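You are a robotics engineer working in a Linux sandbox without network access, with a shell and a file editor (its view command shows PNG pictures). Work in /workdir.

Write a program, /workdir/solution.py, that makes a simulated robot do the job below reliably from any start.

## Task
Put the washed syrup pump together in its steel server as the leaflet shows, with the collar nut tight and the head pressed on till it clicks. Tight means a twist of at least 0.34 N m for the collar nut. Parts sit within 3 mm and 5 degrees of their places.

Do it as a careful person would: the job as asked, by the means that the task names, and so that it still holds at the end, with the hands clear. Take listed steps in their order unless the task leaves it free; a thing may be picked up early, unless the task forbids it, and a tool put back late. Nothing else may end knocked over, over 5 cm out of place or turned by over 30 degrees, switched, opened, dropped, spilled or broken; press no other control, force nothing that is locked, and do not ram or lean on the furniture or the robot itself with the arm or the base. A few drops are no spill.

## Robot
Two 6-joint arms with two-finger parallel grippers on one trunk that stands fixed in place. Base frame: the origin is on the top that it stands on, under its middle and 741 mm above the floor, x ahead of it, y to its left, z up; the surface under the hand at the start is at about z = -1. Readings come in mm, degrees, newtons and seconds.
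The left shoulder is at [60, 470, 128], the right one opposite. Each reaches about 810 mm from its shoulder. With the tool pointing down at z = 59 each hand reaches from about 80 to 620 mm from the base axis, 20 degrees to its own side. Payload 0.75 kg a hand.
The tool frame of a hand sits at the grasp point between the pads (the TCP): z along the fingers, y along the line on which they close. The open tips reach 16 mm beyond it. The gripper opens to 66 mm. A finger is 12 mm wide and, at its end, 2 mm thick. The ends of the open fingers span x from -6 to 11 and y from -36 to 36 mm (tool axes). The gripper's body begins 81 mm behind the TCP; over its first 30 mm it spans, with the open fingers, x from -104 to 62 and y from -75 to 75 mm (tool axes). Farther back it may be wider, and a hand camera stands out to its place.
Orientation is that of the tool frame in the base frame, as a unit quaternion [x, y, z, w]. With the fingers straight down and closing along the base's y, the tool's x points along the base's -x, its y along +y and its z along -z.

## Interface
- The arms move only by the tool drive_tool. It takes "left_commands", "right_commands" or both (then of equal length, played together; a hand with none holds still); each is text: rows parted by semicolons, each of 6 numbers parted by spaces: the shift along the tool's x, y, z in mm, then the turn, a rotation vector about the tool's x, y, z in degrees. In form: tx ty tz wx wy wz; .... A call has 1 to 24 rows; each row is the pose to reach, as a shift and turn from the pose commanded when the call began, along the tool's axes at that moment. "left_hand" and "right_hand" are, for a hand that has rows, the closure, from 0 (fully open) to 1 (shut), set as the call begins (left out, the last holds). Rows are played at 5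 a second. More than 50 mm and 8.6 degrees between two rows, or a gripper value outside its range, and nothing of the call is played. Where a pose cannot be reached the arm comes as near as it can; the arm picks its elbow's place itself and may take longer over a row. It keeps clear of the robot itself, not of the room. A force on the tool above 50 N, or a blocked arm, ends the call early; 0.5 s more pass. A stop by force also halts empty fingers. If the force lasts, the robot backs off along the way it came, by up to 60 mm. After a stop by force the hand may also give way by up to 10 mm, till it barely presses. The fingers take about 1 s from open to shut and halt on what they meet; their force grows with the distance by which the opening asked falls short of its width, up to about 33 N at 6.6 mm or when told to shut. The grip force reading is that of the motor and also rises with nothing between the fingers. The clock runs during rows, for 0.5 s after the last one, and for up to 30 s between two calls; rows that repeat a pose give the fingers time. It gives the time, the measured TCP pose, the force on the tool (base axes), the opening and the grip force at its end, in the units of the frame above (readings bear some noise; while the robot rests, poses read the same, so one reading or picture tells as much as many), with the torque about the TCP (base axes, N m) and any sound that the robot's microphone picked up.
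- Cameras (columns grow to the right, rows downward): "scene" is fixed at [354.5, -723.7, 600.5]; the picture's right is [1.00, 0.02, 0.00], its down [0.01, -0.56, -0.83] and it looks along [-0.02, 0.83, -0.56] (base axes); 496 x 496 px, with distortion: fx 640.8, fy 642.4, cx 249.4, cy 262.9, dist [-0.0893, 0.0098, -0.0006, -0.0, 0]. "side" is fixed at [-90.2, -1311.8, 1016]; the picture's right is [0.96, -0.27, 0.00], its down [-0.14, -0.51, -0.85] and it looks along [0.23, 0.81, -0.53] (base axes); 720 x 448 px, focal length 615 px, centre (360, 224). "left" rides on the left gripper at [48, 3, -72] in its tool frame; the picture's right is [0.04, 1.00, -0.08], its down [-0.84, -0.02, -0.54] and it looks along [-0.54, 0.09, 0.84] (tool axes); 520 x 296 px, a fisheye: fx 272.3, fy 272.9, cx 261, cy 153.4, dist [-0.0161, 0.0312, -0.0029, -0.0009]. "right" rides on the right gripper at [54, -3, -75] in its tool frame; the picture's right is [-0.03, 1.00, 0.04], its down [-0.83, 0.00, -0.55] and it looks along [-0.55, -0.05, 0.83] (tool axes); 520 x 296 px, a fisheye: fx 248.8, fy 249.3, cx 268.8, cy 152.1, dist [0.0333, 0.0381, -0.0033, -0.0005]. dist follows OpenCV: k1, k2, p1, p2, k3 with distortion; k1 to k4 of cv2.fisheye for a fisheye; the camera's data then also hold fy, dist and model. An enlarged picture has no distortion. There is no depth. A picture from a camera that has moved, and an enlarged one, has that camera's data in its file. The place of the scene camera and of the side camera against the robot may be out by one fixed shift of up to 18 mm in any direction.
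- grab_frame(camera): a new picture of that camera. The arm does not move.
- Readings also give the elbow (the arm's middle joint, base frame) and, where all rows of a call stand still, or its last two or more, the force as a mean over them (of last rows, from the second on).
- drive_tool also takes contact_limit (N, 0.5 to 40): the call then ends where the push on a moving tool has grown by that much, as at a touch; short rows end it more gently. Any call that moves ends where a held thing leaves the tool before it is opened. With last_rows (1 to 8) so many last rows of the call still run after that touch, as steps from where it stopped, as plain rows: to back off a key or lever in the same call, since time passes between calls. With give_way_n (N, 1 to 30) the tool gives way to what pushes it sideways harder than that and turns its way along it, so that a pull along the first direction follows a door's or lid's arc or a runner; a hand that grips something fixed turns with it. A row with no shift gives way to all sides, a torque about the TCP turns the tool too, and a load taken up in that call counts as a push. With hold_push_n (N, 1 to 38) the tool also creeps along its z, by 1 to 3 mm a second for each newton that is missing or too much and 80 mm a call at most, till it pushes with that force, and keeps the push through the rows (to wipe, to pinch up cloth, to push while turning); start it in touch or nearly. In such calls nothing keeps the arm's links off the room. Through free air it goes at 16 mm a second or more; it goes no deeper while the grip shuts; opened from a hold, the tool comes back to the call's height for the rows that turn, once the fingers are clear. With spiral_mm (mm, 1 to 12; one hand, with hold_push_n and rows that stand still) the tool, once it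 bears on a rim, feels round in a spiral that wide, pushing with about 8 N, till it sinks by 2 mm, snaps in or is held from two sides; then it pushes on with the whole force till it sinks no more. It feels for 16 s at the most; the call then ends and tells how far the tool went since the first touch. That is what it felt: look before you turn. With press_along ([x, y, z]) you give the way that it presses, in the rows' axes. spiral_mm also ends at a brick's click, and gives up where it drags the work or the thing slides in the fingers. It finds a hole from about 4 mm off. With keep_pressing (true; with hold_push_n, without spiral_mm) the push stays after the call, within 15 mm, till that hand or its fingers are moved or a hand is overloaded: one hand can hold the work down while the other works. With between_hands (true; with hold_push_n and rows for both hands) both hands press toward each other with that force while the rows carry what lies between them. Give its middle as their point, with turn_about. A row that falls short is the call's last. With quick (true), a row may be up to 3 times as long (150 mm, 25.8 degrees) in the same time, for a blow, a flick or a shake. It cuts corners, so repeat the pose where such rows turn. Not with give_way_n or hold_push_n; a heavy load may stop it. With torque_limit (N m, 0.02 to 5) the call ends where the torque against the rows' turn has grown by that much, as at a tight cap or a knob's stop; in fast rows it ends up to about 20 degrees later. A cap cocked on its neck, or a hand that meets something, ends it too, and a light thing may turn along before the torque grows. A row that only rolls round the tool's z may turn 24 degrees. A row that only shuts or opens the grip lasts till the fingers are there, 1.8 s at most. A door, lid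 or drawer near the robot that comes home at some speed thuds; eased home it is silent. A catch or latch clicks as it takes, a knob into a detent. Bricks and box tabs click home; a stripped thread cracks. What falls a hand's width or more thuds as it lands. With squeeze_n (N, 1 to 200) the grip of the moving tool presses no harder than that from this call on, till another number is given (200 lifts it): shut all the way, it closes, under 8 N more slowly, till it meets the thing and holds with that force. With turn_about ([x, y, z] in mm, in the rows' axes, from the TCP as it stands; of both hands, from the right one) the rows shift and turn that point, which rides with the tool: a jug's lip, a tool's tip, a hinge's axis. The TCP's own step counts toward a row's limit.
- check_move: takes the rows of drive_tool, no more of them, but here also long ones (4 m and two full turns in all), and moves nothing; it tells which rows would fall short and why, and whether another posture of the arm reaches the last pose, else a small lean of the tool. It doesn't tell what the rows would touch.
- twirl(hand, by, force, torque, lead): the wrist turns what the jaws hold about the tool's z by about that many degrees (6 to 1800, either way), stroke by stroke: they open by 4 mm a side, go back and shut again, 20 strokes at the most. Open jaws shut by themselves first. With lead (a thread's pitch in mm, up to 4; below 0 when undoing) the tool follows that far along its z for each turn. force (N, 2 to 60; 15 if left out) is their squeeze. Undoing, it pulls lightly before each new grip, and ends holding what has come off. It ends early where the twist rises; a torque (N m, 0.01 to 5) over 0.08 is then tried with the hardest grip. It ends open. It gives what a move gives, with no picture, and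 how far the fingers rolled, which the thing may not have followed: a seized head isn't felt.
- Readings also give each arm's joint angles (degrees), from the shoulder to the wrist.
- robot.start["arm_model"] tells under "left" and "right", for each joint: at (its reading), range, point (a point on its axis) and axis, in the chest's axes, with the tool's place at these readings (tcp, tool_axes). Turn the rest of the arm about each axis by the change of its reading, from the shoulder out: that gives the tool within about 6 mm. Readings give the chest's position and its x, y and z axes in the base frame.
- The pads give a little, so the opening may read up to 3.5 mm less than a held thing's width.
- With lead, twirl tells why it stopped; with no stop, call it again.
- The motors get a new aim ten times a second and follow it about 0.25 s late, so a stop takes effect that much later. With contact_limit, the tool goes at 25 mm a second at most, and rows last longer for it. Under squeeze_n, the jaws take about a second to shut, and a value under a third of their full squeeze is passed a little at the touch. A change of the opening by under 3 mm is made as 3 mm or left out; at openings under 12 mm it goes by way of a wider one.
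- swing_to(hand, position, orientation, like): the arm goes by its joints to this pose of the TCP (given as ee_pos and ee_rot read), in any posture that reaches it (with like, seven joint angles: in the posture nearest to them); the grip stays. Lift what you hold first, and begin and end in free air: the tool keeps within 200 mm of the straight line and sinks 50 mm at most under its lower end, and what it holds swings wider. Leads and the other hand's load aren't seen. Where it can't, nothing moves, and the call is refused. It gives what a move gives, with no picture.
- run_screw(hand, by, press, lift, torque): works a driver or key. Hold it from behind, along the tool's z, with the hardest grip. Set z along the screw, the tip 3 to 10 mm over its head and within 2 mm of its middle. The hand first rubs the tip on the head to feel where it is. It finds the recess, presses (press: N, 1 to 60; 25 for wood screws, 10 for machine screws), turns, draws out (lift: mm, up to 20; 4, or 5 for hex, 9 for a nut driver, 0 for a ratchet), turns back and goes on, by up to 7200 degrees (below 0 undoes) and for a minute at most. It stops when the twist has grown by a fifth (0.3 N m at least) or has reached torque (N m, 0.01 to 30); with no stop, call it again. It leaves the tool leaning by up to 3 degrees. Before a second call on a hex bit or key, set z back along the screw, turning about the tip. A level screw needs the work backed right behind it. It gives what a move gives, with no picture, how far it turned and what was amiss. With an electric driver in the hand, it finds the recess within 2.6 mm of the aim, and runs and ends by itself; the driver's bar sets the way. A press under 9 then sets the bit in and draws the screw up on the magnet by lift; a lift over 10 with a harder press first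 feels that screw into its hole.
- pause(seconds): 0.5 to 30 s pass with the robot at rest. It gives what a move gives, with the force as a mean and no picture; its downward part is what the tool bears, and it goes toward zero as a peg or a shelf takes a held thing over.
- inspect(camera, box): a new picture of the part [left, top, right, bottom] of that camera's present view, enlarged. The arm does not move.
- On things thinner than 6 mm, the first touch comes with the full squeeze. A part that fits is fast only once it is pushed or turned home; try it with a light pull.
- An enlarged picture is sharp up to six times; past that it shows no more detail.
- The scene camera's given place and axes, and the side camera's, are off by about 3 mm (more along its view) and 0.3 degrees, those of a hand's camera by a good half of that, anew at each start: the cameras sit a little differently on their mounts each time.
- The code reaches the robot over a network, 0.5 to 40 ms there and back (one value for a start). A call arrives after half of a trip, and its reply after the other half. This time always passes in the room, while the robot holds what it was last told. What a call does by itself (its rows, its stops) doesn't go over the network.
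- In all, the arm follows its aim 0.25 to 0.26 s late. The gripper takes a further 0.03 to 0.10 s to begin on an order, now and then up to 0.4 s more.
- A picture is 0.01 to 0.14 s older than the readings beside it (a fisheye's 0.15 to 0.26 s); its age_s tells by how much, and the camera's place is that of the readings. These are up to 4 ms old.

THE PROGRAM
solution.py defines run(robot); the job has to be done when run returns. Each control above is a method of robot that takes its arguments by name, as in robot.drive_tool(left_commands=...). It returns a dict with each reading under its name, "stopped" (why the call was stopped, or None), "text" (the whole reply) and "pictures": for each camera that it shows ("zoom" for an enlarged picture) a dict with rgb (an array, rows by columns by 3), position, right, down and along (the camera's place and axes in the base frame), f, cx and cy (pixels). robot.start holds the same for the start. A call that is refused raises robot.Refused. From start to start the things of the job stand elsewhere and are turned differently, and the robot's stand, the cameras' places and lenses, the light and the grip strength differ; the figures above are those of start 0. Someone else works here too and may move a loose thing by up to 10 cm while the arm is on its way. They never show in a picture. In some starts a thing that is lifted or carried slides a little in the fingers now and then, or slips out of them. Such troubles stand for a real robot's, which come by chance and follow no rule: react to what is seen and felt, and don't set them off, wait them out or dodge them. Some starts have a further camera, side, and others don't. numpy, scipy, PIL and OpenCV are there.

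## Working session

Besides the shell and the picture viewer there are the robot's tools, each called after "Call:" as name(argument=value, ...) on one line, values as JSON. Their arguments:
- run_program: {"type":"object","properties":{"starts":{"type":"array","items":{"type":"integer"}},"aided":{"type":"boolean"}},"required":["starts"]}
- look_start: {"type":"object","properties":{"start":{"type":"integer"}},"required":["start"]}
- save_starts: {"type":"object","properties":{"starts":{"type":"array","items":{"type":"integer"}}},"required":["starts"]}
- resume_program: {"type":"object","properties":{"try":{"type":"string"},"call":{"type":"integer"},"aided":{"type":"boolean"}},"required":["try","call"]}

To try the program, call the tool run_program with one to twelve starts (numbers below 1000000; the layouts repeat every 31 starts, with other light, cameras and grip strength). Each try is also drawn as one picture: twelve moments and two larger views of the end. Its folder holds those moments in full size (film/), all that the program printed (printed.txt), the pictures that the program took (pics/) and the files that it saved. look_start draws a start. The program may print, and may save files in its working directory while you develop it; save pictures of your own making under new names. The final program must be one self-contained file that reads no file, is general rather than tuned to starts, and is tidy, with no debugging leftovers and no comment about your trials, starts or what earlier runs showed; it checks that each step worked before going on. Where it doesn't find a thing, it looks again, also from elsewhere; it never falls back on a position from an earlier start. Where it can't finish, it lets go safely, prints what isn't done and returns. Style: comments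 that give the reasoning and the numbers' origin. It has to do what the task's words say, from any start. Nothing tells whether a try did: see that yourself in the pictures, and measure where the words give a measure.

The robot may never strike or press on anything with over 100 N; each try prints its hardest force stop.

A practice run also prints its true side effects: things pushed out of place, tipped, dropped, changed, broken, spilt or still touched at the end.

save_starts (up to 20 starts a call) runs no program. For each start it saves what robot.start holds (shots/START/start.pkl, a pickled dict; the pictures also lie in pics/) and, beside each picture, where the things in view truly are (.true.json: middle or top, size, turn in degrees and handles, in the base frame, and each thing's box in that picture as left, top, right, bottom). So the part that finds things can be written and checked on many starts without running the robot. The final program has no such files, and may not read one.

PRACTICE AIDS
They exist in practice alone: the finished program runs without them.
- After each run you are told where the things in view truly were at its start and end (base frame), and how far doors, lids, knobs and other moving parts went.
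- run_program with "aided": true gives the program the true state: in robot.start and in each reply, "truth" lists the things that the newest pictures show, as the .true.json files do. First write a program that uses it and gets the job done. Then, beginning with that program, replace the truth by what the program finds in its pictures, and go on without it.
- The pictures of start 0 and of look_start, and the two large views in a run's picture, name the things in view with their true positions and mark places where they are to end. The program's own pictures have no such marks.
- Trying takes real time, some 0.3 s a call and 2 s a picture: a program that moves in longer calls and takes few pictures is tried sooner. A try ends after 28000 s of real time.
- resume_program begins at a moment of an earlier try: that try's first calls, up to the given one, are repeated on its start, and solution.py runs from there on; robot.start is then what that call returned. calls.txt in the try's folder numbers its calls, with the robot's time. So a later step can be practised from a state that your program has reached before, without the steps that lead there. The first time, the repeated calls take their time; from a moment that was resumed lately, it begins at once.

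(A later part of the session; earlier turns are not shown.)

```bash
cd /workdir && sed -n 1880,2250p solution.py
```

```text
        around = scene.points(name, circle(shape_of(name).girth + 4, 6))
        return fit.sure and close.shows(close.table, around).mean() > 0.2

    def confirm(self, view, name, pose, anew):
        """Check a sighting in an enlarged picture, and keep it if it holds."""
        scene, picture, before = self.scene, view.picture, self.scene.snapshot()
        middle = scene.scale * shape_of(name).height / 2 * UP
        pixel = view.pixels(apply(pose, middle))
        twins = [other for other, parent in scene.parent.items()
                 if other != name and parent == "table" and shape_of(other) is shape_of(name)]
        if any(scene.sighted(picture, twin, pixel).surprise < 3 for twin in twins):
            return False
        if anew:
            if name == "server" and name in scene.parent:   # keep its sides as they were counted
                turned = heading(scene.pose(name)[:, 0]) - heading(pose[:, 0])
                pose = pose @ frame(rot_z(turned - wrap(turned, 90)))
            propped = 3.0 * (tilt_of(pose) > 60)   # a toppled part may lie with one end on something low
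            doubt = [150, 150, propped, propped, propped, 5 if name in PLAIN_PARTS else 12]
            scene.put(name, "table", shifted(pose, -scene.table * UP), doubt, middle)
        guess = scene.sighted(picture, name, pixel)
        if guess.surprise < 4:
            scene.state, scene.spread = guess.state, guess.spread
            enlarged = self.zoom(picture.camera, self.skin(name))
            if enlarged is not None and self.stands_in(view, enlarged, name):
                return True
        scene.revert(before)
        return False

    def search(self, view, missing):
        """Look for the missing parts, and strike those found off the list. The others correct the map."""
        scene = self.scene
        for name in (*PLAIN_PARTS, *FAINT_PARTS):
            if name in missing:
                if any(self.confirm(view, name, pose, True) for _, pose in view.standing(name)):
                    missing.remove(name)
            elif name in PLAIN_PARTS and scene.parent.get(name) == "table":
                if not view.picture.holds(scene.middle_in(view.picture, name)[0]):
                    continue
                if scene.doubt_in(view.picture, name) < 4:
                    scene.see(view.picture, name)
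                else:
                    any(self.confirm(view, name, pose, False) for _, pose in view.standing(name))


# ---------------------------------------------------------------------------------------------
# The job
# ---------------------------------------------------------------------------------------------

class Job:
    """Finds, takes and seats the parts one by one, and checks each before the next."""

    # Tool places (x, y, yaw, lean) of the left hand whose views cover its half of the table twice.
    LOOKOUTS = ((220, 380, -10, -6), (340, 400, -90, -15), (400, 250, -60, 20), (330, 150, -90, 8), (200, 200, 0, -6))
    ATTEMPTS = 8
    TIGHT = 0.34      # N m, as the task asks
    NUT_HOME = 19.2   # the tight nut's height on the lid
    PITCH = 2.0       # of its thread

    def __init__(self, robot):
        self.scene = Scene(robot.start)
        self.arms = {hand: Arm(robot, self.scene, hand) for hand in HANDS}
        self.plan, self.eyes = Planner(self.scene), Eyes(robot, self.scene)
        self.arm = self.arms["left"]   # the one at work; the other is parked
        self.fastened = set()          # the nut once it is tight, the head once it has clicked

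    # ----- moving -----

    def travel(self, arm, goal):
        legs = self.plan.route(arm.hand, goal)
        for leg in legs:
            if leg is legs[-1] or norm(step_between(arm.pose, leg[-1])) > 3:
                arm.follow([self.scene.joints_at(arm.hand, pose) for pose in leg], rest=3 if leg is legs[-1] else 1)

    def park(self, arm):
        side = np.sign(SHOULDER[arm.hand][1])
        pose = frame(pointing_down(side * 25, 10), SHOULDER[arm.hand] + (220, side * 100, 170))
        if norm(step_between(arm.pose, pose)) > 20:
            self.travel(arm, pose)

    def use(self, hand):
        if self.arm.hand != hand:
            self.park(self.arm)
        self.arm = self.arms[hand]
        return self.arm

    def carried(self):
        """The part that a hand holds, or None. That hand is put to work, since the other may have been searching."""
        self.use(next(filter(self.scene.held_by, HANDS), self.arm.hand))
        return self.scene.held_by(self.arm.hand)

    def rise(self, arm, top, more=25):
        """Lift the fingertips straight up past a height, and then as much more as the reach allows."""
        clear = top + 6 - lowest_tip(arm.pose, arm.opening)
        if clear > 0:
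            arm.glide(shifted(arm.pose, clear * UP), step=12)
        arm.glide(self.plan.within_reach(arm.hand, shifted(arm.pose, more * UP)), step=20)

    # ----- finding -----

    def views(self, height=335):
        """Views of the whole table: the scene camera's, and those of the empty hands."""
        yield self.eyes.view("scene")
        for hand in HANDS:
            if not self.scene.held_by(hand):
                arm, side = self.use(hand), np.sign(SHOULDER[hand][1])
                arm.grip(FULL_OPENING)
                for x, y, yaw, lean in self.LOOKOUTS:
                    lookout = frame(pointing_down(side * yaw, lean), (x, side * y, height))
                    if self.plan.room(hand, lookout, FULL_OPENING) > 0:
                        with contextlib.suppress(NoWay):
                            self.travel(arm, self.plan.within_reach(hand, lookout))
                            yield self.eyes.view(hand)

    def survey(self):
        """Map the parts and all else on the table."""
        for hand in HANDS:
            self.park(self.use(hand))
        missing, views = [name for name in PARTS if name not in self.scene.parent], []
        for view in self.views():
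            self.eyes.search(view, missing)
            views.append(view)
        self.plan.clutter = Relief(self.scene, views)
        if "server" in missing:
            self.need("server")

    def wider_views(self):
        """Views for finding a part again: from where the hand is, from above that, from everywhere, from close by."""
        arm, self.eyes.doubtful, visited = self.arm, [], []
        yield self.eyes.view(arm.hand)
        yield self.eyes.view("scene")
        self.rise(arm, self.scene.table, max(0, 270 - arm.pose[2, 3]))
        if not self.scene.held_by(arm.hand):
            arm.grip(FULL_OPENING)
        yield self.eyes.view(arm.hand)
        self.park(arm)
        yield from self.views()
        for _, place in sorted(self.eyes.doubtful, key=lambda pair: -pair[0]):
            if all(norm(place - other) > 40 for other in visited):
                visited.append(place)
                self.look_from(place, overhead=False)
                yield self.eyes.view(self.arm.hand)
        yield from self.views(height=250)

    def find(self, name):
        """Search the table for a part. Tells whether it was found."""
        if name != "server":   # the seats hang on the server, so it stays on the map till it is found anew
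            self.scene.forget(name)
        missing = [name]
        for view in self.wider_views():
            self.eyes.search(view, missing)
            lying = view.lying(name, self.plan.clutter) if missing and name in TOPPLED else []
            if not missing or any(self.eyes.confirm(view, name, pose, True) for _, pose in lying):
                self.plan.clutter.clear(self.scene)
                return True
        return False

    def need(self, name):
        if not self.find(name):
            raise GiveUp(f"the {name} cannot be found")

    def behold(self, arm, name):
        if not self.eyes.look(arm.hand, name)[name]:
            raise Lost(name)

    def check_server(self, fits):
        if not self.eyes.server_stays(fits):
            raise Lost("server")

    def look_from(self, point, overhead):
        """Bring a camera to where it sees a point, best that of the hand at work."""
        for hand in sorted(HANDS, key=lambda hand: hand != self.arm.hand):
            pose = self.plan.viewpoint(hand, point, overhead)
            if pose is not None and not self.scene.held_by(hand):
                self.use(hand).grip(FULL_OPENING)
                self.travel(self.arm, pose)
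                return

    def pump_top(self):
        return self.eyes.skin(*self.scene.stack("server"))[:, 2].max()

    def overview(self):
        """Go to where the whole server shows, and fit it with all that is in it."""
        stack, top = self.scene.stack("server"), self.pump_top() - self.scene.table
        self.look_from(self.scene.points("server", (top + SHAPES["server"].height) / 2 * UP), overhead=False)
        self.check_server(self.eyes.look(self.arm.hand, *(name for name in stack if name in PLAIN_PARTS)))

    # ----- taking -----

    def holds(self, arm, name):
        """The soft pads make the opening read up to 3.5 mm less than the part's width."""
        grasp, scale = grasp_of(name), self.scene.scale
        return grasp.waist * scale - 4.5 < arm.opening < grasp.width * scale + 2

    def entered(self, name):
        """Whether a part is some millimetres into its seat."""
        offset = self.scene.pose(name)[:3, 3] - self.plan.entry_place(name)
        return offset[2] < -3 and norm(offset[:2]) < 8 and (name != "lid" or tilt_of(self.scene.pose(name)) < 2.5)

    def close_on(self, name, arm, axes, at):
        """Go to a part and shut the fingers on it."""
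        scene, plan, grasp = self.scene, self.plan, grasp_of(name)
        planned, pad, before = scene.pose(name)[:3, 3], (PAD_X, 0, grasp.depth), scene.snapshot()

        def goal(back=0.0):
            pose = plan.tool_on(name, axes, at)
            return shifted(pose, -back * pose[:3, 2])

        def check():
            if name == "spring":   # a far picture may have mixed up its coils
                scene.loosen(name, [2, 2, 0, 0, 0, 2])
            if not self.eyes.look(arm.hand, name)[name] or norm(scene.pose(name)[:3, 3] - planned) > 12:
                scene.revert(before)   # or its move would count as an error of the arm
                raise Lost(name)

        arm.grip(plan.opening_for(name))
        above = goal(plan.BACK_OFF + 30)
        self.travel(arm, plan.within_reach(arm.hand, shifted(above, max(0, 135 - above[2, 3]) * UP)))
        view = self.eyes.view(arm.hand)
        self.eyes.search(view, [])
        if view.picture.holds(scene.middle_in(view.picture, name)[0], 25):
            check()
        # Someone may move it while the hand comes, so the last look is from just above it.
        for back in (plan.BACK_OFF, 23):
            arm.glide(goal(back), step=25)
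            check()
        arm.glide(goal(10), step=10)
        arm.settle(goal(5), pad, np.array([1.5, 1.5, 2, 2, 2, 3]), tries=3)
        arm.settle(goal(), pad, np.array([1.0, 1.0, 1.0, 2, 2, 3]), tries=5)
        arm.grip(0, grasp.force)
        if not self.holds(arm, name):
            raise Trouble(f"the fingers missed the {name}")

    def take(self, name, hand, *way):
        scene, arm, planned = self.scene, self.use(hand), self.plan.tool_on(name, *way)
        try:
            self.close_on(name, arm, *way)
        except Trouble:
            self.plan.failed.append((hand, planned))
            raise
        held = inverse(arm.pose) @ scene.pose(name)
        held[1, 3] -= apply(held, pinched(name, held))[1]   # the fingers centre it
        droop = tilt_of(scene.pose(name)) / 10   # a part that lay may swing down between the pads
        scene.put(name, arm.hand, held, [1.2, 0.3, 1.2, 1.2, 2.5 + droop, 1.5], pinched(name, held))
        if not self.entered(name):
            arm.glide(shifted(arm.pose, 30 * UP), step=12)
        self.behold(arm, name)

    def lean_and_twist(self, name):
        return lean_and_twist(self.scene.relative(name))

    def check_grip(self, arm, name):
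        self.eyes.doubt_grip(name)
        self.behold(arm, name)

    def set_down(self, name, arm):
        """Put the held part on a free spot, for the other hand or for another grip."""
        scene, stand = self.scene, self.plan.stand_for(arm.hand, name, self.scene.relative(name))
        if stand is None:
            raise Trouble(f"no place to put the {name} down")

        def goal(height):
            return shifted(holder(scene.relative(name), stand), (scene.table + height) * UP)

        self.travel(arm, goal(25))
        self.eyes.search(self.eyes.view(arm.hand), [])
        self.check_grip(arm, name)
        arm.glide(goal(6), step=10)
        arm.settle(goal(4), scene.relative(name)[:3, 3], np.array([3, 3, 2, 1, 1, 4.0]))
        arm.press(goal(-4), 7)
        arm.relax()
        level = holder(scene.relative(name), stand) @ scene.relative(name)
        pose = nudged(level, step_between(level, scene.pose(name)) * (1, 1, 0, 0, 0, 1))
        arm.grip(self.plan.opening_for(name))
        scene.put(name, "table", pose, [2, 2, 0, 0, 0, 3])
        self.rise(arm, self.eyes.skin(name)[:, 2].max())
        self.behold(arm, name)

    def choose_ball(self):
        """The balls are alike. The one that is harder to get at waits till the table is clearer."""
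        if (self.scene.parent.get("inlet ball", "table") == "table"
                and self.plan.grip_cost("outlet ball") < self.plan.grip_cost("inlet ball") - 0.5):
            self.scene.swap("inlet ball", "outlet ball")

    def drag_server(self):
        """If the server shuts a part in, drag it aside while it is empty. Pushed higher up, it would tip."""
        scene, shift = self.scene, self.plan.server_shift()
        if shift is None:
            return
        _, hand, *way = self.plan.wall_grip(shift)
        arm = self.use(hand)
        self.close_on("server", arm, *way)
        start = arm.pose
        arm.glide(shifted(start, shift), step=4, free=False)
        arm.press(shifted(arm.pose, -10 * UP), 5)
        arm.relax()
        scene.nominal["server"] = shifted(scene.nominal["server"], (arm.pose - start)[:3, 3] * (1, 1, 0))
        scene.shaken(4)
        arm.grip(self.plan.opening_for("server"))
        self.rise(arm, scene.table + SHAPES["server"].height)
        self.overview()

    def make_room(self, name):
        """Free a part that is hemmed in, by putting its neighbour elsewhere."""
        blocker = self.plan.blocker(name)
        way = blocker and self.plan.relay(blocker)
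        if way:
            self.take(blocker, *way)
            self.set_down(blocker, self.arm)

    def fetch(self, name):
        """Get a part into a hand that can seat it."""
        if self.carried() not in (None, name):
            self.set_down(self.carried(), self.arm)
        if name in ("lid", "inlet ball") and self.scene.parent.get(name) not in HANDS:
            self.choose_ball()
        if self.scene.stack("server") == ["server"] and not self.carried():
            self.drag_server()
        for _ in range(4):
            if name not in self.scene.parent:
                self.need(name)
            if self.scene.parent[name] == "table" and self.plan.grip_cost(name) == 10:
                self.make_room(name)
            if self.scene.parent[name] not in HANDS:
                self.take(name, *self.plan.way_for(name))
            if self.entered(name) or self.plan.place_yaw(self.arm.hand, name, *self.lean_and_twist(name))[0] < np.inf:
                return
            self.set_down(name, self.arm)
        raise Trouble(f"no grip on the {name} suits its seat")

    # ----- seating -----

    def aim(self, name, place, yaw):
        """The tool's pose at which the held part is upright at the place; lid and spout square to the server."""
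        square = wrap(heading(self.scene.pose("server")[:, 0]) - self.lean_and_twist(name)[1] - yaw, 90)
        return holder(self.scene.relative(name), frame(rot_z(yaw + square * (name in SQUARED)), place))

    def check_mouth(self, arm, name):
        """See the held part and the mouth in one picture, so that the arm's error drops out.

        The lid hides its mouth; there the other parts on the table serve as landmarks.
        """
        mouth = SEATS[name].mouth
        if name == "lid":
            fits = self.eyes.see_all(self.eyes.view(arm.hand).picture, [name])
        else:
            skin = shape_of(mouth).skin
            top = self.scene.points(mouth, skin[skin[:, 2] > skin[:, 2].max() - 25])
            fits = self.eyes.look(arm.hand, name, mouth, points=np.vstack([self.eyes.skin(name), top]), margin=14)
            self.check_server(fits)
        if not fits[name]:
            raise Lost(name)

    def bring(self, name, arm):
        """Carry the held part over its seat, by way of a place nearby from which the mouth shows well."""
        plan, seat, hand = self.plan, SEATS[name], arm.hand
        yaw = plan.place_yaw(hand, name, *self.lean_and_twist(name))[1]

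        def above(height):
            return self.aim(name, plan.entry_place(name, height + seat.lip), yaw)

        poses = [plan.within_reach(hand, shifted(above(22), rot_z(yaw) @ (ahead, aside, 0)))
                 for ahead in (-70, -40, -15, 12, 35) for aside in (0, -20, 20, -45, 45, -75, 75, -105, 105)]
        seen = np.array([self.eyes.top_seen(hand, pose, seat.mouth) for pose in poses])
        costs = [plan.carry_cost(hand, pose) + norm(step_between(above(22), pose)) / 45 for pose in poses]
        self.travel(arm, poses[np.argmin(costs - 6 * seen / max(seen.max(), 1))])
        self.scene.shaken()
        self.check_grip(arm, name)
        self.eyes.see_all(self.eyes.view(hand).picture, [seat.mouth])
        if name == "lid":
            self.behold(arm, "server")
        else:
```

```bash
cd /workdir && sed -n 2250,2603p solution.py
```

```text
        else:
            self.check_mouth(arm, name)
        if norm(step_between(arm.pose, above(22))) > 45:
            arm.glide(above(22), step=15)
        arm.glide(above(12), step=15)
        if seat.lip:
            self.check_mouth(arm, name)
        return yaw

    def enter(self, name, arm):
        """Line the held part up and lower it into its seat. If it lands on the rim, try beside."""
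        plan, seat, yaw = self.plan, SEATS[name], self.bring(name, arm)
        slack = seat.slack * np.array([1, 1, 3, 2, 2, 2 if name in SQUARED else 10])
        lowest = (plan.release_place(name) - plan.entry_place(name))[2]
        beside = 2.4 if name == "lid" else 1.3   # the lid is lined up without its mouth in sight
        asides, nudge = [np.zeros(3), *circle(beside, 0, 6)], np.zeros(3)
        while asides:
            aside = asides.pop(0)

            def goal(height):
                return self.aim(name, plan.entry_place(name, max(height, lowest)) + aside, yaw)

            arm.glide(goal(5), step=10)
            for looks in range(4):
                self.eyes.doubt_grip(name, 0.2)
                self.check_mouth(arm, name)
                lip = apply(self.scene.relative(name), seat.lip * UP)
                miss = arm.miss(goal(3), lip)
                if norm(miss) > 12:
                    raise Trouble(f"the {name} has shifted")
                if looks and norm(miss / slack) < 1.3:
                    break
                arm.settle(goal(3), lip, slack)
            if lowest > 0:
                return
            if arm.glide(goal(-4), step=4, free=False):
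                raise Trouble(arm.reply["stopped"])
            if not arm.press(goal(-5), seat.force) or name == "plunger":   # its seal drags from 4.7 mm on
                self.eyes.doubt_grip(name)   # on the rim it may have tipped or slid in the fingers instead
                self.check_mouth(arm, name)
                if self.entered(name):
                    return
            nudge += arm.reply[arm.hand + "_force"]   # the rim's chamfer pushes toward the middle
            asides.sort(key=lambda aside: -aside @ nudge)
            self.scene.shaken()
            self.eyes.doubt_grip(name)
        raise Trouble(f"the {name} does not go in")

    def left_in_seat(self, name):
        """Put a part on the map where it stays when let go: the plunger and the head stick, the others drop."""
        scene, seat = self.scene, SEATS[name]
        held = inverse(scene.pose(seat.parent)) @ scene.pose(name)
        height = held[2, 3] / scene.scale
        height = max(seat.rest, height) if name in STICKING else min(seat.rest, height + 1)
        scene.put(name, seat.parent, frame(rot_z(heading(held[:, 0])), height * UP), [0.5, 0.5, 2, 1.2, 1.2, 2])
        scene.shaken()

    def press_plunger(self, arm):
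        """Its seal drags with up to 28 N all the way down; the spring then stops it short."""
        goal = self.aim("plunger", self.plan.release_place("plunger"), arm.yaw)
        arm.press(shifted(goal, 6 * UP), 36)
        arm.press(goal, np.clip(arm.push + 9, 18, 38))
        arm.relax()
        self.eyes.doubt_grip("plunger")
        self.eyes.look(arm.hand, "plunger")

    def release_pose(self, name, arm):
        """The fingertips stay above the mouth. If they opened in the cylinder's bore, they would lift it out."""
        pose = self.aim(name, self.plan.release_place(name), arm.yaw)
        too_deep = self.plan.entry_place(name, 1.5)[2] - lowest_tip(pose, arm.opening)
        return shifted(pose, max(0, too_deep) * (name in FAINT_PARTS) * UP)

    def seat(self, name, arm):
        arm.heard.clear()
        if not self.entered(name):
            self.enter(name, arm)
        if name == "head":
            self.press_head(arm)
        elif name == "plunger":
            self.press_plunger(arm)
        elif arm.press(self.release_pose(name, arm), SEATS[name].force):
            arm.relax()
        elif name == "lid":   # it is pushed past its seat, so something has to be felt there
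            raise Lost("server")
        if not self.holds(arm, name):
            raise Trouble(f"the {name} slipped out")
        self.left_in_seat(name)
        arm.grip(20 if name == "inlet ball" else self.plan.opening_for(name))   # less than the bore just below
        if name == "nut":
            self.hand_nut_over()
            self.tighten(self.arm)
        self.rise(self.arm, self.pump_top())

    def measure(self, name):
        """Look for a part in its seat, from a better place if need be. Tells whether it shows there."""
        if name in FAINT_PARTS:
            self.look_from(self.plan.entry_place(name), overhead=True)
            self.scene.loosen(name, [1, 1, 0, 0, 0, 0])
            fits = self.eyes.look(self.arm.hand, name, SEATS[name].mouth)
            self.check_server(fits)
            return bool(fits[name])
        self.eyes.see_all(self.eyes.view(self.arm.hand).picture)
        sure = name != "nut" and self.eyes.look(self.arm.hand, name)[name].sure   # the nut may have turned the server
        if name in STICKING and not sure:
            self.scene.loosen(name, [0, 0, 15, 0, 0, 0])
        if name == "head" or not sure:   # the spout is judged against the server's sides, so they have to show
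            self.overview()
        return sure or bool(self.eyes.look(self.arm.hand, name)[name])

    def check_seat(self, name):
        scene, seat, expected, hand = self.scene, SEATS[name], self.scene.relative(name), self.arm.hand
        if not self.measure(name) and not self.find(name):
            # It was let go in its seat, so glare or a dark bore may hide it.
            print(f"The {name} shows neither in its seat nor on the table; it is taken to be in.")
            scene.put(name, seat.parent, expected, [1, 1, 1, 0, 0, 0])
        if name in STICKING and scene.parent[name] == seat.parent and self.stands_proud(name):
            self.press_on_top(name, self.use(hand))
            self.measure(name)
        if name in scene.PLAY and self.seated(name):
            scene.pin(name, self.NUT_HOME if name == "nut" else seat.rest)

    def stands_proud(self, name):
        """Whether a part in the server is not all the way down. One that is shows within 1.5 mm."""
        if name == "head":
            return name not in self.fastened or self.scene.pose(name)[2, 3] > self.plan.head_place()[2] + 2.3
        return self.scene.relative(name)[2, 3] > SEATS[name].rest + 2.3

    def seated(self, name):
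        """Whether a part sits in its place. The head shows the plunger's play most, so it decides on that."""
        scene = self.scene
        if scene.parent.get(name) != SEATS[name].parent or name == "nut" and name not in self.fastened:
            return False
        if name in FAINT_PARTS:
            return True
        pose = scene.pose(name)
        if name == "head":
            askew = wrap(heading(pose[:, 0]) - heading(scene.pose("server")[:, 0]), 90)
            true = norm((pose[:3, 3] - self.plan.head_place())[:2]) < 2 and np.hypot(tilt_of(pose), askew) < 3
        else:
            true = norm(scene.relative(name)[:2, 3]) < 3 and tilt_of(pose) < (2.5 if name == "lid" else 5)
        return true and not self.stands_proud(name) and scene.relative(name)[2, 3] > SEATS[name].rest - 12

    # ----- the nut -----

    def hand_nut_over(self):
        """Leave the nut to the other hand if that can turn it with much less lean."""
        cost = self.plan.stroke(self.arm.hand)[0]
        better = [hand for hand in HANDS if self.plan.stroke(hand)[0] < cost - 15]
        ways = better and [way for _, hand, *way in self.plan.grips("nut", tight=False) if hand in better]
        if ways:
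            self.rise(self.arm, self.pump_top())
            self.close_on("nut", self.use(better[0]), *ways[0])

    def swing(self, arm, by, step, sink=(0, 0)):
        """Joint readings that turn the tool about the neck's axis, while it sinks from and to."""
        axis, start = frame(position=self.scene.points("lid", 30 * UP)), arm.pose
        turns = np.linspace((0, sink[0]), (by, sink[1]), int(abs(by) / step) + 2)[1:]
        return [self.scene.joints_at(arm.hand, axis @ frame(rot_z(angle), -depth * UP) @ inverse(axis) @ start)
                for angle, depth in turns]

    def swing_open(self, arm, stroke, angle):
        """Let the nut go and swing to this angle from the stroke's middle. That way is clear only at its lean."""
        lean, middle, half = stroke
        arm.relax()
        arm.grip(FULL_OPENING)
        if abs(arm.lean - lean) > 4:
            yaw = middle + np.clip(wrap(arm.yaw - middle), -half, half)
            arm.glide(self.plan.tool_on("nut", pointing_down(yaw, lean)))
        arm.follow(self.swing(arm, np.clip(angle, -half, half) - wrap(arm.yaw - middle), 8))

    def regrip_nut(self, arm, stroke, angle):
        lean, middle, _ = stroke
        self.swing_open(arm, stroke, angle)
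        self.scene.shaken()
        self.scene.loosen("nut", [0.1, 0.1, 1, 0.2, 0.2, 0])
        self.check_server(self.eyes.look(arm.hand, "nut", margin=40))
        arm.settle(self.plan.tool_on("nut", pointing_down(middle + angle, lean)),
                   (PAD_X, 0, GRASPS["nut"].depth), np.array([0.8, 0.8, 1.5, 1, 1, 5]))
        arm.grip(0)

    def nut_nearly_home(self):
        return self.scene.relative("nut")[2, 3] < self.NUT_HOME + 2.8

    def run_down(self, arm, by, easy):
        """Turn the nut on by one stroke. Tells whether the twist rose over those read while it ran easily.

        On a slippery table the server would turn along at a twist too small to feel, so near the
        thread's end the hand bears down a little.
        """
        dip = 3.0 * self.nut_nearly_home()
        path = self.swing(arm, -by, 4, (dip, dip + 0.3 + self.PITCH * by / 360))
        for first in range(0, len(path), 8):
            stopped = arm.follow(path[first:first + 8], free=False, rest=2, torque_limit=0.2)
            if stopped or arm.twist > np.median(easy) + 0.14:
                self.scene.loosen("server", [1, 1, 0, 0, 0, 10])
                return True
            easy.append(arm.twist)
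        return False

    def twist_home(self, arm, wanted):
        """Wind up the soft wrist step by step. Tells whether the mean of three readings got to that twist.

        Pressing down keeps the server from turning along, so the push grows from step to step.
        """
        top, twists = arm.pose[2, 3], [0, 0, 0]
        arm.press(shifted(arm.pose, -4 * UP), 10)
        axis = arm.command @ inverse(arm.pose) @ frame(position=self.scene.points("lid", 30 * UP))
        while len(twists) < 28 and np.mean(twists[-3:]) < wanted:
            if top - arm.pose[2, 3] > 7 or len(twists) > 9 and max(twists) < 0.18:
                break   # the pads have slid down, or the nut still runs freely
            push, by = np.clip(3 * len(twists), 13, 29), -1.5 * (twists[-1] < wanted + 0.02)
            sink = np.clip((push - arm.push) / 4, -1, 2.5)
            arm.play([axis @ frame(rot_z(by), -sink * UP) @ inverse(axis) @ arm.command] * 3)
            twists.append(arm.twist)
        arm.relax()
        self.scene.loosen("server", [1, 1, 0, 0, 0, len(twists) / 1.5])
        return np.mean(twists[-3:]) >= wanted

    def tighten(self, arm):
        """Run the nut down its thread of about three turns, and twist it tight.

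        The reading holds the wrist's friction too, about 0.1 N m, and 0.08 more is kept as a margin.
        Where the server turns along before that, the margin comes down step by step.
        """
        came, easy, wanted, turned = arm.pose, [0.1], self.TIGHT + 0.18, 0
        while "nut" not in self.fastened and turned < 7 * 360:
            stroke = _, middle, half = self.plan.stroke(arm.hand)[1:]
            if not half:
                raise NoWay("no room to turn the nut")
            turned += 2 * half
            self.regrip_nut(arm, stroke, half)
            if self.run_down(arm, 2 * half, easy):   # the joints' friction can end a stroke too
                self.regrip_nut(arm, stroke, min(half, 20))
                if self.nut_nearly_home():
                    if self.twist_home(arm, wanted):
                        self.fastened.add("nut")
                    wanted = max(wanted - 0.02, self.TIGHT + np.median(easy) + 0.03)
        self.swing_open(arm, stroke, wrap(yaw_of(came) - middle))
        arm.glide(frame(came[:3, :3], arm.pose[:3, 3] + 5 * UP))

    # ----- the head -----

    def clicked(self, arm):
        if any("snap" in sound or "click" in sound for sound in arm.heard):
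            self.fastened.add("head")
        return "head" in self.fastened

    def press_head(self, arm):
        """Push the held head on till it clicks, then centre it, since the plunger has play."""
        goal = self.aim("head", self.plan.head_place() - 5 * UP, arm.yaw)
        if not self.clicked(arm):
            arm.press(goal, 33, lambda: self.clicked(arm))
            arm.relax()
        self.check_grip(arm, "head")
        self.eyes.see_all(self.eyes.view(arm.hand).picture)
        if self.clicked(arm):
            place = np.r_[self.plan.head_place()[:2], self.scene.pose("head")[2, 3] - 0.5]
            arm.glide(self.aim("head", place, arm.yaw), free=False)

    def press_on_top(self, name, arm):
        """Where the pads slide before a part is home, press it with the fingertips.

        They stand 13 mm apart, so that they bear on the hollow plunger's rim.
        """
        scene, outward = self.scene, heading(self.scene.pose(name)[:3, 3] - SHOULDER[arm.hand])

        def touch(lean, above):
            axes = pointing_down(outward, lean)
            return frame(axes, scene.points(name, (shape_of(name).height + above) * UP) - axes @ (PAD_X, 0, TIP_Z))

        lean = min(self.plan.LEANS, key=lambda lean: self.plan.strain(arm.hand, [touch(lean, 25)]) + lean / 20)
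        arm.grip(13)
        self.travel(arm, touch(lean, 25))
        self.behold(arm, name)
        arm.glide(touch(lean, 6), step=10)
        arm.settle(touch(lean, 4), (PAD_X, 0, TIP_Z), np.array([1, 1, 2, 3, 3, 5.0]))
        way, awaited = scene.relative(name)[2, 3] - SEATS[name].rest, name == "head" and not self.clicked(arm)
        arm.press(touch(lean, -way - 8), 36, lambda: awaited and self.clicked(arm))
        arm.relax()
        if name == "head":
            self.clicked(arm)
        scene.put(name, SEATS[name].parent, shifted(scene.relative(name), -way * UP), [0.5, 0.5, 3, 1.2, 1.2, 2])
        scene.shaken()
        self.rise(arm, touch(lean, 0)[2, 3])
        arm.grip(FULL_OPENING)

    # ----- the whole -----

    def recover(self, trouble):
        """Get the hand clear after a trouble, and bring the map up to date."""
        scene, arm = self.scene, self.arm
        arm.relax()
        arm.play([arm.command] * 4)   # time for the fingers to shut, if the part has left them
        name = scene.held_by(arm.hand)
        if name and self.entered(name) and (name in STICKING or not self.holds(arm, name)):
            self.left_in_seat(name)   # a pull on what sticks would lift the pump out
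        elif name and not self.holds(arm, name):
            scene.forget(name)
        if not scene.held_by(arm.hand):
            arm.grip(min(FULL_OPENING, arm.opening + 18 * (not isinstance(trouble, Bump))))
        self.rise(arm, scene.table, 50)
        lost = trouble.name if isinstance(trouble, Lost) else "server" if isinstance(trouble, Bump) else None
        if lost in scene.stack("server")[1:]:
            self.need("server")
            self.check_seat(lost)
        elif lost and scene.parent.get(lost) not in HANDS:
            self.need(lost)

    def install(self, name):
        if not self.seated(name):
            self.fetch(name)
            self.seat(name, self.arm)
        self.check_seat(name)
        if not self.seated(name):
            raise Trouble(f"the {name} does not sit right")

    def persist(self, step, *arguments):
        """Do a step, and after a trouble again from where things stand then."""
        trouble = None
        for _ in range(self.ATTEMPTS):
            try:
                if trouble:
                    self.recover(trouble)
                return step(*arguments)
            except Trouble as new:
                trouble = new
        raise GiveUp(trouble)

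    def leave(self):
        """Stand what is still in the hand on the table, unless it is in its seat, and park."""
        self.arm.relax()
        name, arm = self.carried(), self.arm
        if name and not self.entered(name):
            self.set_down(name, arm)
        else:
            self.scene.forget(name)
            arm.grip(min(FULL_OPENING, arm.opening + 18))
            self.rise(arm, self.scene.table, 60)
        self.park(arm)


def run(robot):
    job, todo = Job(robot), list(PARTS[1:])
    try:
        job.persist(job.survey)
        while todo:
            job.persist(job.install, todo[0])
            todo.pop(0)
    except Exception as trouble:   # whatever ends the job, the hand still has to let go
        print(f"Not done: {', '.join(todo)} ({trouble}).")
    try:
        job.leave()
    except (Trouble, robot.Refused) as trouble:
        print(f"The hand is not parked ({trouble}).")
```

Call:
run_program(starts=[279,280,282,283,285,288,289,291,292])

```text
start 279: the program ran to its end; ended at 312 s after 199 calls; force stops 0; side effects: none; picture: runs/049_start279/film.png
truly, at the start (base frame, mm): syrup server middle [210.0, -220.0, 48.0], turned 171.0 degrees; server lid middle [376.0, 213.0, 14.0], turned 129.0 degrees; pump cylinder middle [425.0, -15.0, 49.0], turned 98.0 degrees; valve ball middle [278.0, 126.0, 6.0], turned 143.0 degrees; pump spring middle [514.0, 163.0, 21.0], turned 98.0 degrees; pump plunger middle [325.0, 95.0, 50.0], turned 1.0 degrees; portion ring middle [374.0, -103.0, 6.0], turned -32.0 degrees; valve ball middle [211.0, -37.0, 6.0], turned 92.0 degrees; collar nut middle [409.0, -187.0, 10.0], turned -19.0 degrees; pump head middle [151.0, 29.0, 14.0], turned -66.0 degrees; ball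 rest middle [291.0, -3.0, 3.0], turned -94.0 degrees; leaflet middle [652.0, 49.0, 123.0], turned -87.0 degrees; letter tile middle [293.0, 342.0, 6.0], turned -58.0 degrees; scrap tray middle [334.0, -402.0, 9.0], turned -107.0 degrees; letter tile middle [206.0, 345.0, 6.0], turned -100.0 degrees; letter tile middle [385.0, 403.0, 6.0], turned 25.0 degrees
truly, at the end (base frame, mm): syrup server middle [210.0, -220.0, 48.0], turned 171.0 degrees; server lid middle [210.0, -220.0, 104.0], turned 81.0 degrees; pump cylinder middle [465.0, -74.0, 19.0], turned 40.0 degrees; valve ball middle [278.0, 126.0, 6.0], turned 143.0 degrees; pump spring middle [514.0, 163.0, 21.0], turned 98.0 degrees; pump plunger middle [325.0, 95.0, 50.0], turned 1.0 degrees; portion ring middle [374.0, -103.0, 6.0], turned -32.0 degrees; valve ball middle [211.0, -37.0, 6.0], turned 92.0 degrees; collar nut middle [409.0, -187.0, 10.0], turned -19.0 degrees; pump head middle [151.0, 29.0, 14.0], turned -66.0 degrees; letter tile middle [204.0, 481.0, 6.0], turned -95.0 degrees; letter tile middle [342.0, 465.0, 6.0], turned -128.0 degrees; letter board middle [338.0, 704.0, 8.0], turned -87.0 degrees; letter tile middle [416.0, 483.0, 6.0], turned -83.0 degrees; letter tile middle [222.0, 407.0, 6.0], turned -1.0 degrees; scrap tray middle [334.0, -402.0, 9.0], turned -107.0 degrees
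Not done: cylinder, inlet ball, spring, plunger, nut, ring, outlet ball, head (no hand can bring the cylinder to the server).

start 280: the program ran to its end; ended at 881 s after 604 calls; force stops 0; side effects: none; picture: runs/049_start280/film.png
truly, at the start (base frame, mm): syrup server middle [380.0, 28.0, 40.0], turned -94.0 degrees; server lid middle [262.0, 212.0, 7.0], turned 71.0 degrees; pump cylinder middle [151.0, 67.0, 41.0], turned 124.0 degrees; valve ball middle [467.0, 64.0, -2.0], turned 101.0 degrees; pump spring middle [485.0, 14.0, 13.0], turned -146.0 degrees; pump plunger middle [356.0, -70.0, 42.0], turned -155.0 degrees; portion ring middle [394.0, -159.0, -1.0], turned -157.0 degrees; valve ball middle [532.0, -164.0, -2.0], turned -71.0 degrees; collar nut middle [434.0, 180.0, 3.0], turned 147.0 degrees; pump head middle [265.0, -170.0, 6.0], turned 53.0 degrees; ball rest middle [261.0, -4.0, -4.0], turned -88.0 degrees; letter tile middle [247.0, 334.0, -1.0], turned -39.0 degrees; letter tile middle [333.0, 357.0, -1.0], turned -85.0 degrees; leaflet middle [638.0, 121.0, 136.0], turned -82.0 degrees; letter tile middle [231.0, 399.0, -1.0], turned 18.0 degrees; letter tile middle [373.0, 432.0, -1.0], turned 39.0 degrees
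truly, at the end (base frame, mm): syrup server middle [367.0, 53.0, 40.0], turned -115.0 degrees; server lid middle [368.0, 53.0, 95.0], turned 65.0 degrees; pump cylinder middle [368.0, 53.0, 70.0], turned 126.0 degrees; valve ball middle [467.0, 64.0, -2.0], turned 101.0 degrees; pump spring middle [367.0, 52.0, 53.0], turned 156.0 degrees; pump plunger middle [368.0, 54.0, 125.0], turned -169.0 degrees; portion ring middle [368.0, 54.0, 129.0], turned -139.0 degrees; valve ball middle [368.0, 53.0, 32.0], turned 87.0 degrees; collar nut middle [368.0, 53.0, 111.0], turned -69.0 degrees; pump head middle [265.0, -170.0, 6.0], turned 53.0 degrees; letter tile middle [250.0, 502.0, -1.0], turned -104.0 degrees; letter tile middle [330.0, 505.0, -1.0], turned -84.0 degrees; letter tile middle [407.0, 532.0, -1.0], turned -59.0 degrees; letter tile middle [305.0, 442.0, -1.0], turned -87.0 degrees; letter tile middle [373.0, 432.0, -1.0], turned 39.0 degrees; letter tile middle [231.0, 399.0, -1.0], turned 18.0 degrees
Not done: outlet ball, head (no hand can bring the outlet ball to the server).

start 282: the program ran to its end; ended at 1034 s after 737 calls; force stops 0; side effects: none; picture: runs/049_start282/film.png
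truly, at the start (base frame, mm): syrup server middle [407.0, -51.0, 44.0], turned -80.0 degrees; server lid middle [373.0, 96.0, 10.0], turned -76.0 degrees; pump cylinder middle [353.0, -237.0, 45.0], turned -154.0 degrees; valve ball middle [539.0, -107.0, 1.0], turned 84.0 degrees; pump spring middle [445.0, 238.0, 16.0], turned 17.0 degrees; pump plunger middle [235.0, -153.0, 46.0], turned 123.0 degrees; portion ring middle [422.0, -210.0, 1.0], turned -88.0 degrees; valve ball middle [290.0, -244.0, 1.0], turned 97.0 degrees; collar nut middle [175.0, -18.0, 6.0], turned 17.0 degrees; pump head middle [115.0, -205.0, 9.0], turned -51.0 degrees; ball rest middle [290.0, -85.0, -2.0], turned 110.0 degrees; letter tile middle [322.0, 276.0, 2.0], turned -111.0 degrees; letter tile middle [210.0, 273.0, 2.0], turned -109.0 degrees; scrap tray middle [302.0, -449.0, 6.0], turned -112.0 degrees; letter tile middle [424.0, 310.0, 2.0], turned 53.0 degrees; letter tile middle [373.0, 364.0, 2.0], turned -109.0 degrees
truly, at the end (base frame, mm): syrup server middle [407.0, -51.0, 44.0], turned -80.0 degrees; server lid middle [406.0, -51.0, 101.0], turned -80.0 degrees; pump cylinder middle [407.0, -52.0, 74.0], turned -140.0 degrees; valve ball middle [407.0, -52.0, 174.0], turned 39.0 degrees; pump spring middle [408.0, -53.0, 57.0], turned -10.0 degrees; pump plunger middle [407.0, -52.0, 131.0], turned 114.0 degrees; portion ring middle [407.0, -52.0, 136.0], turned -73.0 degrees; valve ball middle [407.0, -52.0, 35.0], turned 74.0 degrees; collar nut middle [406.0, -51.0, 117.0], turned 89.0 degrees; pump head middle [383.0, -56.0, 184.0], turned -80.0 degrees; scrap tray middle [302.0, -449.0, 6.0], turned -112.0 degrees; letter board middle [383.0, 674.0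, 3.0], turned -103.0 degrees; letter tile middle [295.0, 424.0, 2.0], turned -77.0 degrees; letter tile middle [410.0, 421.0, 2.0], turned -66.0 degrees; letter tile middle [209.0, 368.0, 2.0], turned -20.0 degrees; letter tile middle [373.0, 364.0, 2.0], turned -109.0 degrees

start 283: the program ran to its end; ended at 1132 s after 834 calls; force stops 0; side effects: none; picture: runs/049_start283/film.png
truly, at the start (base frame, mm): syrup server middle [467.0, 324.0, 46.0], turned -102.0 degrees; server lid middle [310.0, 309.0, 13.0], turned -94.0 degrees; pump cylinder middle [370.0, 46.0, 47.0], turned -44.0 degrees; valve ball middle [437.0, 95.0, 5.0], turned 127.0 degrees; pump spring middle [391.0, 212.0, 20.0], turned 90.0 degrees; pump plunger middle [249.0, -18.0, 48.0], turned 64.0 degrees; portion ring middle [202.0, 167.0, 6.0], turned -61.0 degrees; valve ball middle [440.0, -13.0, 5.0], turned -160.0 degrees; collar nut middle [441.0, -79.0, 10.0], turned 29.0 degrees; pump head middle [294.0, 169.0, 13.0], turned 49.0 degrees; leaflet middle [535.0, -428.0, 142.0], turned -92.0 degrees; letter tile middle [337.0, 422.0, 5.0], turned -55.0 degrees; letter tile middle [208.0, 447.0, 5.0], turned -146.0 degrees; letter tile middle [343.0, 503.0, 5.0], turned -104.0 degrees; letter tile middle [254.0, 520.0, 5.0], turned -1.0 degrees; letter tile middle [454.0, 506.0, 5.0], turned 22.0 degrees
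truly, at the end (base frame, mm): syrup server middle [469.0, 323.0, 46.0], turned -108.0 degrees; server lid middle [469.0, 323.0, 101.0], turned -108.0 degrees; pump cylinder middle [469.0, 323.0, 75.0], turned -14.0 degrees; pump spring middle [469.0, 324.0, 59.0], turned 52.0 degrees; pump plunger middle [469.0, 323.0, 129.0], turned 109.0 degrees; portion ring middle [470.0, 324.0, 134.0], turned -45.0 degrees; collar nut middle [469.0, 323.0, 117.0], turned 30.0 degrees; pump head middle [276.0, 269.0, 13.0], turned -19.0 degrees; letter tile middle [250.0, 612.0, 5.0], turned -70.0 degrees; letter tile middle [254.0, 520.0, 5.0], turned -1.0 degrees; letter tile middle [343.0, 503.0, 5.0], turned -104.0 degrees; letter tile middle [415.0, 609.0, 5.0], turned -48.0 degrees; letter tile middle [208.0, 447.0, 5.0], turned -146.0 degrees; letter tile middle [337.0, 422.0, 5.0], turned -55.0 degrees; letter tile middle [454.0, 506.0, 5.0], turned 22.0 degrees; leaflet middle [535.0, -428.0, 142.0], turned -92.0 degrees
Not done: head (the head is not where it was).

start 285: the program ran to its end; ended at 1597 s after 1102 calls; force stops 0; side effects: none; picture: runs/049_start285/film.png
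truly, at the start (base frame, mm): syrup server middle [416.0, -204.0, 43.0], turned -78.0 degrees; server lid middle [285.0, 200.0, 9.0], turned -1.0 degrees; pump cylinder middle [439.0, -37.0, 44.0], turned -106.0 degrees; valve ball middle [284.0, -303.0, 1.0], turned -89.0 degrees; pump spring middle [456.0, 229.0, 16.0], turned 146.0 degrees; pump plunger middle [226.0, 48.0, 45.0], turned 72.0 degrees; portion ring middle [224.0, -265.0, 1.0], turned -176.0 degrees; valve ball middle [501.0, -94.0, 1.0], turned 75.0 degrees; collar nut middle [391.0, -353.0, 5.0], turned -83.0 degrees; pump head middle [324.0, 63.0, 9.0], turned -164.0 degrees; ball rest middle [267.0, -64.0, -2.0], turned -86.0 degrees; leaflet middle [554.0, -539.0, 128.0], turned -90.0 degrees; scrap tray middle [298.0, -401.0, 5.0], turned -62.0 degrees; letter tile middle [344.0, 315.0, 2.0], turned -40.0 degrees; letter tile middle [268.0, 333.0, 2.0], turned -134.0 degrees; leaflet middle [678.0, -65.0, 128.0], turned -90.0 degrees
truly, at the end (base frame, mm): syrup server middle [433.0, -190.0, 43.0], turned 159.0 degrees; server lid middle [434.0, -190.0, 98.0], turned 159.0 degrees; pump cylinder middle [434.0, -190.0, 72.0], turned 139.0 degrees; valve ball middle [434.0, -190.0, 34.0], turned -14.0 degrees; pump spring middle [435.0, -192.0, 56.0], turned 37.0 degrees; pump plunger middle [435.0, -190.0, 128.0], turned -74.0 degrees; portion ring middle [435.0, -190.0, 132.0], turned 170.0 degrees; valve ball middle [572.0, -298.0, 1.0], turned 34.0 degrees; collar nut middle [434.0, -190.0, 114.0], turned -63.0 degrees; pump head middle [324.0, 63.0, 9.0], turned -164.0 degrees; letter tile middle [324.0, 466.0, 2.0], turned -77.0 degrees; letter tile middle [210.0, 465.0, 2.0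], turned -129.0 degrees; letter tile middle [253.0, 419.0, 2.0], turned -35.0 degrees; letter board middle [352.0, 703.0, 2.0], turned -89.0 degrees; letter tile middle [419.0, 458.0, 2.0], turned -54.0 degrees; scrap tray middle [298.0, -401.0, 5.0], turned -62.0 degrees
Not done: outlet ball, head (no hand can bring the outlet ball to the server).

start 288: the program ran to its end; ended at 1058 s after 759 calls; force stops 0; side effects: none; picture: runs/049_start288/film.png
truly, at the start (base frame, mm): syrup server middle [404.0, -166.0, 41.0], turned 116.0 degrees; server lid middle [348.0, 72.0, 8.0], turned 87.0 degrees; pump cylinder middle [388.0, -61.0, 42.0], turned 29.0 degrees; valve ball middle [494.0, 17.0, 0.0], turned 125.0 degrees; pump spring middle [296.0, -32.0, 15.0], turned -83.0 degrees; pump plunger middle [475.0, 164.0, 43.0], turned 90.0 degrees; portion ring middle [155.0, -242.0, 1.0], turned -99.0 degrees; valve ball middle [164.0, 121.0, 0.0], turned 164.0 degrees; collar nut middle [109.0, -46.0, 5.0], turned 113.0 degrees; pump head middle [286.0, -286.0, 8.0], turned -104.0 degrees; ball rest middle [235.0, -33.0, -2.0], turned -76.0 degrees; letter tile middle [348.0, 238.0, 1.0], turned -137.0 degrees; letter tile middle [248.0, 249.0, 1.0], turned -65.0 degrees; scrap tray middle [216.0, -396.0, 4.0], turned -84.0 degrees; letter tile middle [394.0, 329.0, 1.0], turned -27.0 degrees; letter tile middle [486.0, 301.0, 1.0], turned -66.0 degrees
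truly, at the end (base frame, mm): syrup server middle [404.0, -165.0, 41.0], turned 115.0 degrees; server lid middle [404.0, -164.0, 95.0], turned 115.0 degrees; pump cylinder middle [404.0, -164.0, 70.0], turned -29.0 degrees; valve ball middle [405.0, -164.0, 165.0], turned 128.0 degrees; pump spring middle [402.0, -163.0, 54.0], turned -101.0 degrees; pump plunger middle [404.0, -164.0, 124.0], turned 46.0 degrees; portion ring middle [404.0, -163.0, 128.0], turned -124.0 degrees; collar nut middle [404.0, -164.0, 111.0], turned 37.0 degrees; pump head middle [384.0, -173.0, 174.0], turned -65.0 degrees; letter board middle [395.0, 645.0, 2.0], turned -94.0 degrees; leaflet middle [516.0, -579.0, 117.0], turned -108.0 degrees; letter tile middle [213.0, 445.0, 1.0], turned -41.0 degrees; letter tile middle [393.0, 442.0, 1.0], turned -102.0 degrees; letter tile middle [322.0, 395.0, 1.0], turned -77.0 degrees; scrap tray middle [216.0, -396.0, 4.0], turned -84.0 degrees; letter tile middle [218.0, 362.0, 1.0], turned 17.0 degrees

start 289: the program ran to its end; ended at 1205 s after 827 calls; force stops 0; side effects: none; picture: runs/049_start289/film.png
truly, at the start (base frame, mm): syrup server middle [389.0, -122.0, 48.0], turned 111.0 degrees; server lid middle [299.0, 75.0, 14.0], turned 7.0 degrees; pump cylinder middle [463.0, -6.0, 49.0], turned -97.0 degrees; valve ball middle [504.0, -53.0, 6.0], turned -90.0 degrees; pump spring middle [518.0, 106.0, 21.0], turned -102.0 degrees; pump plunger middle [235.0, -181.0, 50.0], turned 107.0 degrees; portion ring middle [454.0, -345.0, 6.0], turned -2.0 degrees; valve ball middle [494.0, 71.0, 6.0], turned -45.0 degrees; collar nut middle [423.0, -241.0, 11.0], turned -9.0 degrees; pump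 head middle [249.0, -286.0, 14.0], turned -12.0 degrees; ball rest middle [268.0, -87.0, 3.0], turned -83.0 degrees; letter tile middle [348.0, 227.0, 6.0], turned -52.0 degrees; letter tile middle [278.0, 259.0, 6.0], turned -108.0 degrees; leaflet middle [666.0, 22.0, 125.0], turned -85.0 degrees; scrap tray middle [298.0, -407.0, 10.0], turned -143.0 degrees; letter tile middle [375.0, 348.0, 6.0], turned -4.0 degrees
truly, at the end (base frame, mm): syrup server middle [389.0, -122.0, 48.0], turned 111.0 degrees; server lid middle [390.0, -121.0, 104.0], turned -69.0 degrees; pump cylinder middle [390.0, -121.0, 78.0], turned -91.0 degrees; valve ball middle [389.0, -121.0, 176.0], turned 176.0 degrees; pump spring middle [390.0, -119.0, 61.0], turned 149.0 degrees; pump plunger middle [389.0, -121.0, 134.0], turned 93.0 degrees; portion ring middle [390.0, -121.0, 139.0], turned 122.0 degrees; valve ball middle [390.0, -121.0, 40.0], turned -92.0 degrees; collar nut middle [390.0, -121.0, 121.0], turned 143.0 degrees; pump head middle [367.0, -130.0, 186.0], turned -69.0 degrees; letter board middle [292.0, 645.0, 8.0], turned -73.0 degrees; scrap tray middle [298.0, -407.0, 10.0], turned -143.0 degrees; leaflet middle [539.0, -573.0, 125.0], turned -80.0 degrees; letter tile middle [344.0, 418.0, 6.0], turned -62.0 degrees; letter tile middle [181.0, 406.0, 6.0], turned -77.0 degrees; letter tile middle [428.0, 447.0, 6.0], turned -112.0 degrees

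start 291: the program ran to its end; ended at 1077 s after 780 calls; force stops 0; side effects: none; picture: runs/049_start291/film.png
truly, at the start (base frame, mm): syrup server middle [388.0, -160.0, 49.0], turned -4.0 degrees; server lid middle [421.0, 48.0, 15.0], turned -175.0 degrees; pump cylinder middle [523.0, -96.0, 50.0], turned 153.0 degrees; valve ball middle [447.0, -50.0, 6.0], turned 109.0 degrees; pump spring middle [293.0, 60.0, 21.0], turned -145.0 degrees; pump plunger middle [461.0, -470.0, 51.0], turned -23.0 degrees; portion ring middle [426.0, -334.0, 7.0], turned -178.0 degrees; valve ball middle [239.0, 80.0, 6.0], turned 177.0 degrees; collar nut middle [355.0, -282.0, 11.0], turned -109.0 degrees; pump head middle [253.0, -262.0, 15.0], turned -135.0 degrees; letter tile middle [326.0, 381.0, 7.0], turned -103.0 degrees; letter tile middle [482.0, 387.0, 7.0], turned -33.0 degrees; letter board middle [341.0, 589.0, 8.0], turned -101.0 degrees; scrap tray middle [335.0, -530.0, 11.0], turned -95.0 degrees; letter tile middle [403.0, 283.0, 7.0], turned 17.0 degrees; letter tile middle [511.0, 318.0, 7.0], turned -91.0 degrees
truly, at the end (base frame, mm): syrup server middle [388.0, -160.0, 49.0], turned -4.0 degrees; server lid middle [388.0, -159.0, 105.0], turned 86.0 degrees; pump cylinder middle [388.0, -160.0, 79.0], turned 154.0 degrees; valve ball middle [388.0, -159.0, 177.0], turned -162.0 degrees; pump spring middle [390.0, -160.0, 62.0], turned -173.0 degrees; pump plunger middle [388.0, -159.0, 134.0], turned 19.0 degrees; portion ring middle [389.0, -159.0, 139.0], turned -151.0 degrees; valve ball middle [388.0, -160.0, 40.0], turned -145.0 degrees; collar nut middle [388.0, -159.0, 121.0], turned 132.0 degrees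; pump head middle [364.0, -158.0, 186.0], turned -93.0 degrees; letter board middle [341.0, 589.0, 8.0], turned -101.0 degrees; scrap tray middle [335.0, -530.0, 11.0], turned -95.0 degrees; letter tile middle [326.0, 381.0, 7.0], turned -103.0 degrees; letter tile middle [175.0, 381.0, 7.0], turned -107.0 degrees; letter tile middle [482.0, 387.0, 7.0], turned -33.0 degrees; leaflet middle [643.0, -629.0, 139.0], turned -84.0 degrees

start 292: the program ran to its end; ended at 1299 s after 931 calls; force stops 0; side effects: none; picture: runs/049_start292/film.png
truly, at the start (base frame, mm): syrup server middle [441.0, -12.0, 41.0], turned 146.0 degrees; server lid middle [385.0, 259.0, 7.0], turned -75.0 degrees; pump cylinder middle [446.0, 159.0, 42.0], turned -161.0 degrees; valve ball middle [323.0, -10.0, -1.0], turned -49.0 degrees; pump spring middle [502.0, 256.0, 14.0], turned 173.0 degrees; pump plunger middle [306.0, -43.0, 43.0], turned -41.0 degrees; portion ring middle [447.0, -202.0, -1.0], turned -106.0 degrees; valve ball middle [190.0, 39.0, -1.0], turned -28.0 degrees; collar nut middle [389.0, -188.0, 4.0], turned 149.0 degrees; pump head middle [304.0, -191.0, 7.0], turned -7.0 degrees; ball rest middle [269.0, 30.0, -3.0], turned -86.0 degrees; scrap tray middle [223.0, -352.0, 4.0], turned -64.0 degrees; letter tile middle [222.0, 365.0, 0.0], turned -105.0 degrees; letter tile middle [318.0, 394.0, 0.0], turned -76.0 degrees; leaflet middle [687.0, 132.0, 130.0], turned -82.0 degrees; letter tile middle [378.0, 451.0, 0.0], turned 8.0 degrees
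truly, at the end (base frame, mm): syrup server middle [433.0, 40.0, 41.0], turned 142.0 degrees; server lid middle [433.0, 41.0, 96.0], turned -128.0 degrees; pump cylinder middle [433.0, 41.0, 70.0], turned -130.0 degrees; valve ball middle [433.0, 41.0, 167.0], turned -95.0 degrees; pump spring middle [433.0, 41.0, 54.0], turned 146.0 degrees; pump plunger middle [433.0, 41.0, 125.0], turned -31.0 degrees; portion ring middle [433.0, 41.0, 130.0], turned 17.0 degrees; valve ball middle [433.0, 41.0, 32.0], turned 148.0 degrees; collar nut middle [433.0, 41.0, 112.0], turned 176.0 degrees; pump head middle [450.0, 25.0, 176.0], turned 46.0 degrees; letter tile middle [250.0, 539.0, 0.0], turned -118.0 degrees; letter tile middle [307.0, 486.0, 0.0], turned -106.0 degrees; letter tile middle [367.0, 555.0, 0.0], turned -56.0 degrees; letter tile middle [189.0, 498.0, 0.0], turned 24.0 degrees; letter tile middle [378.0, 451.0, 0.0], turned 8.0 degrees; letter tile middle [318.0, 394.0, 0.0], turned -76.0 degrees
```

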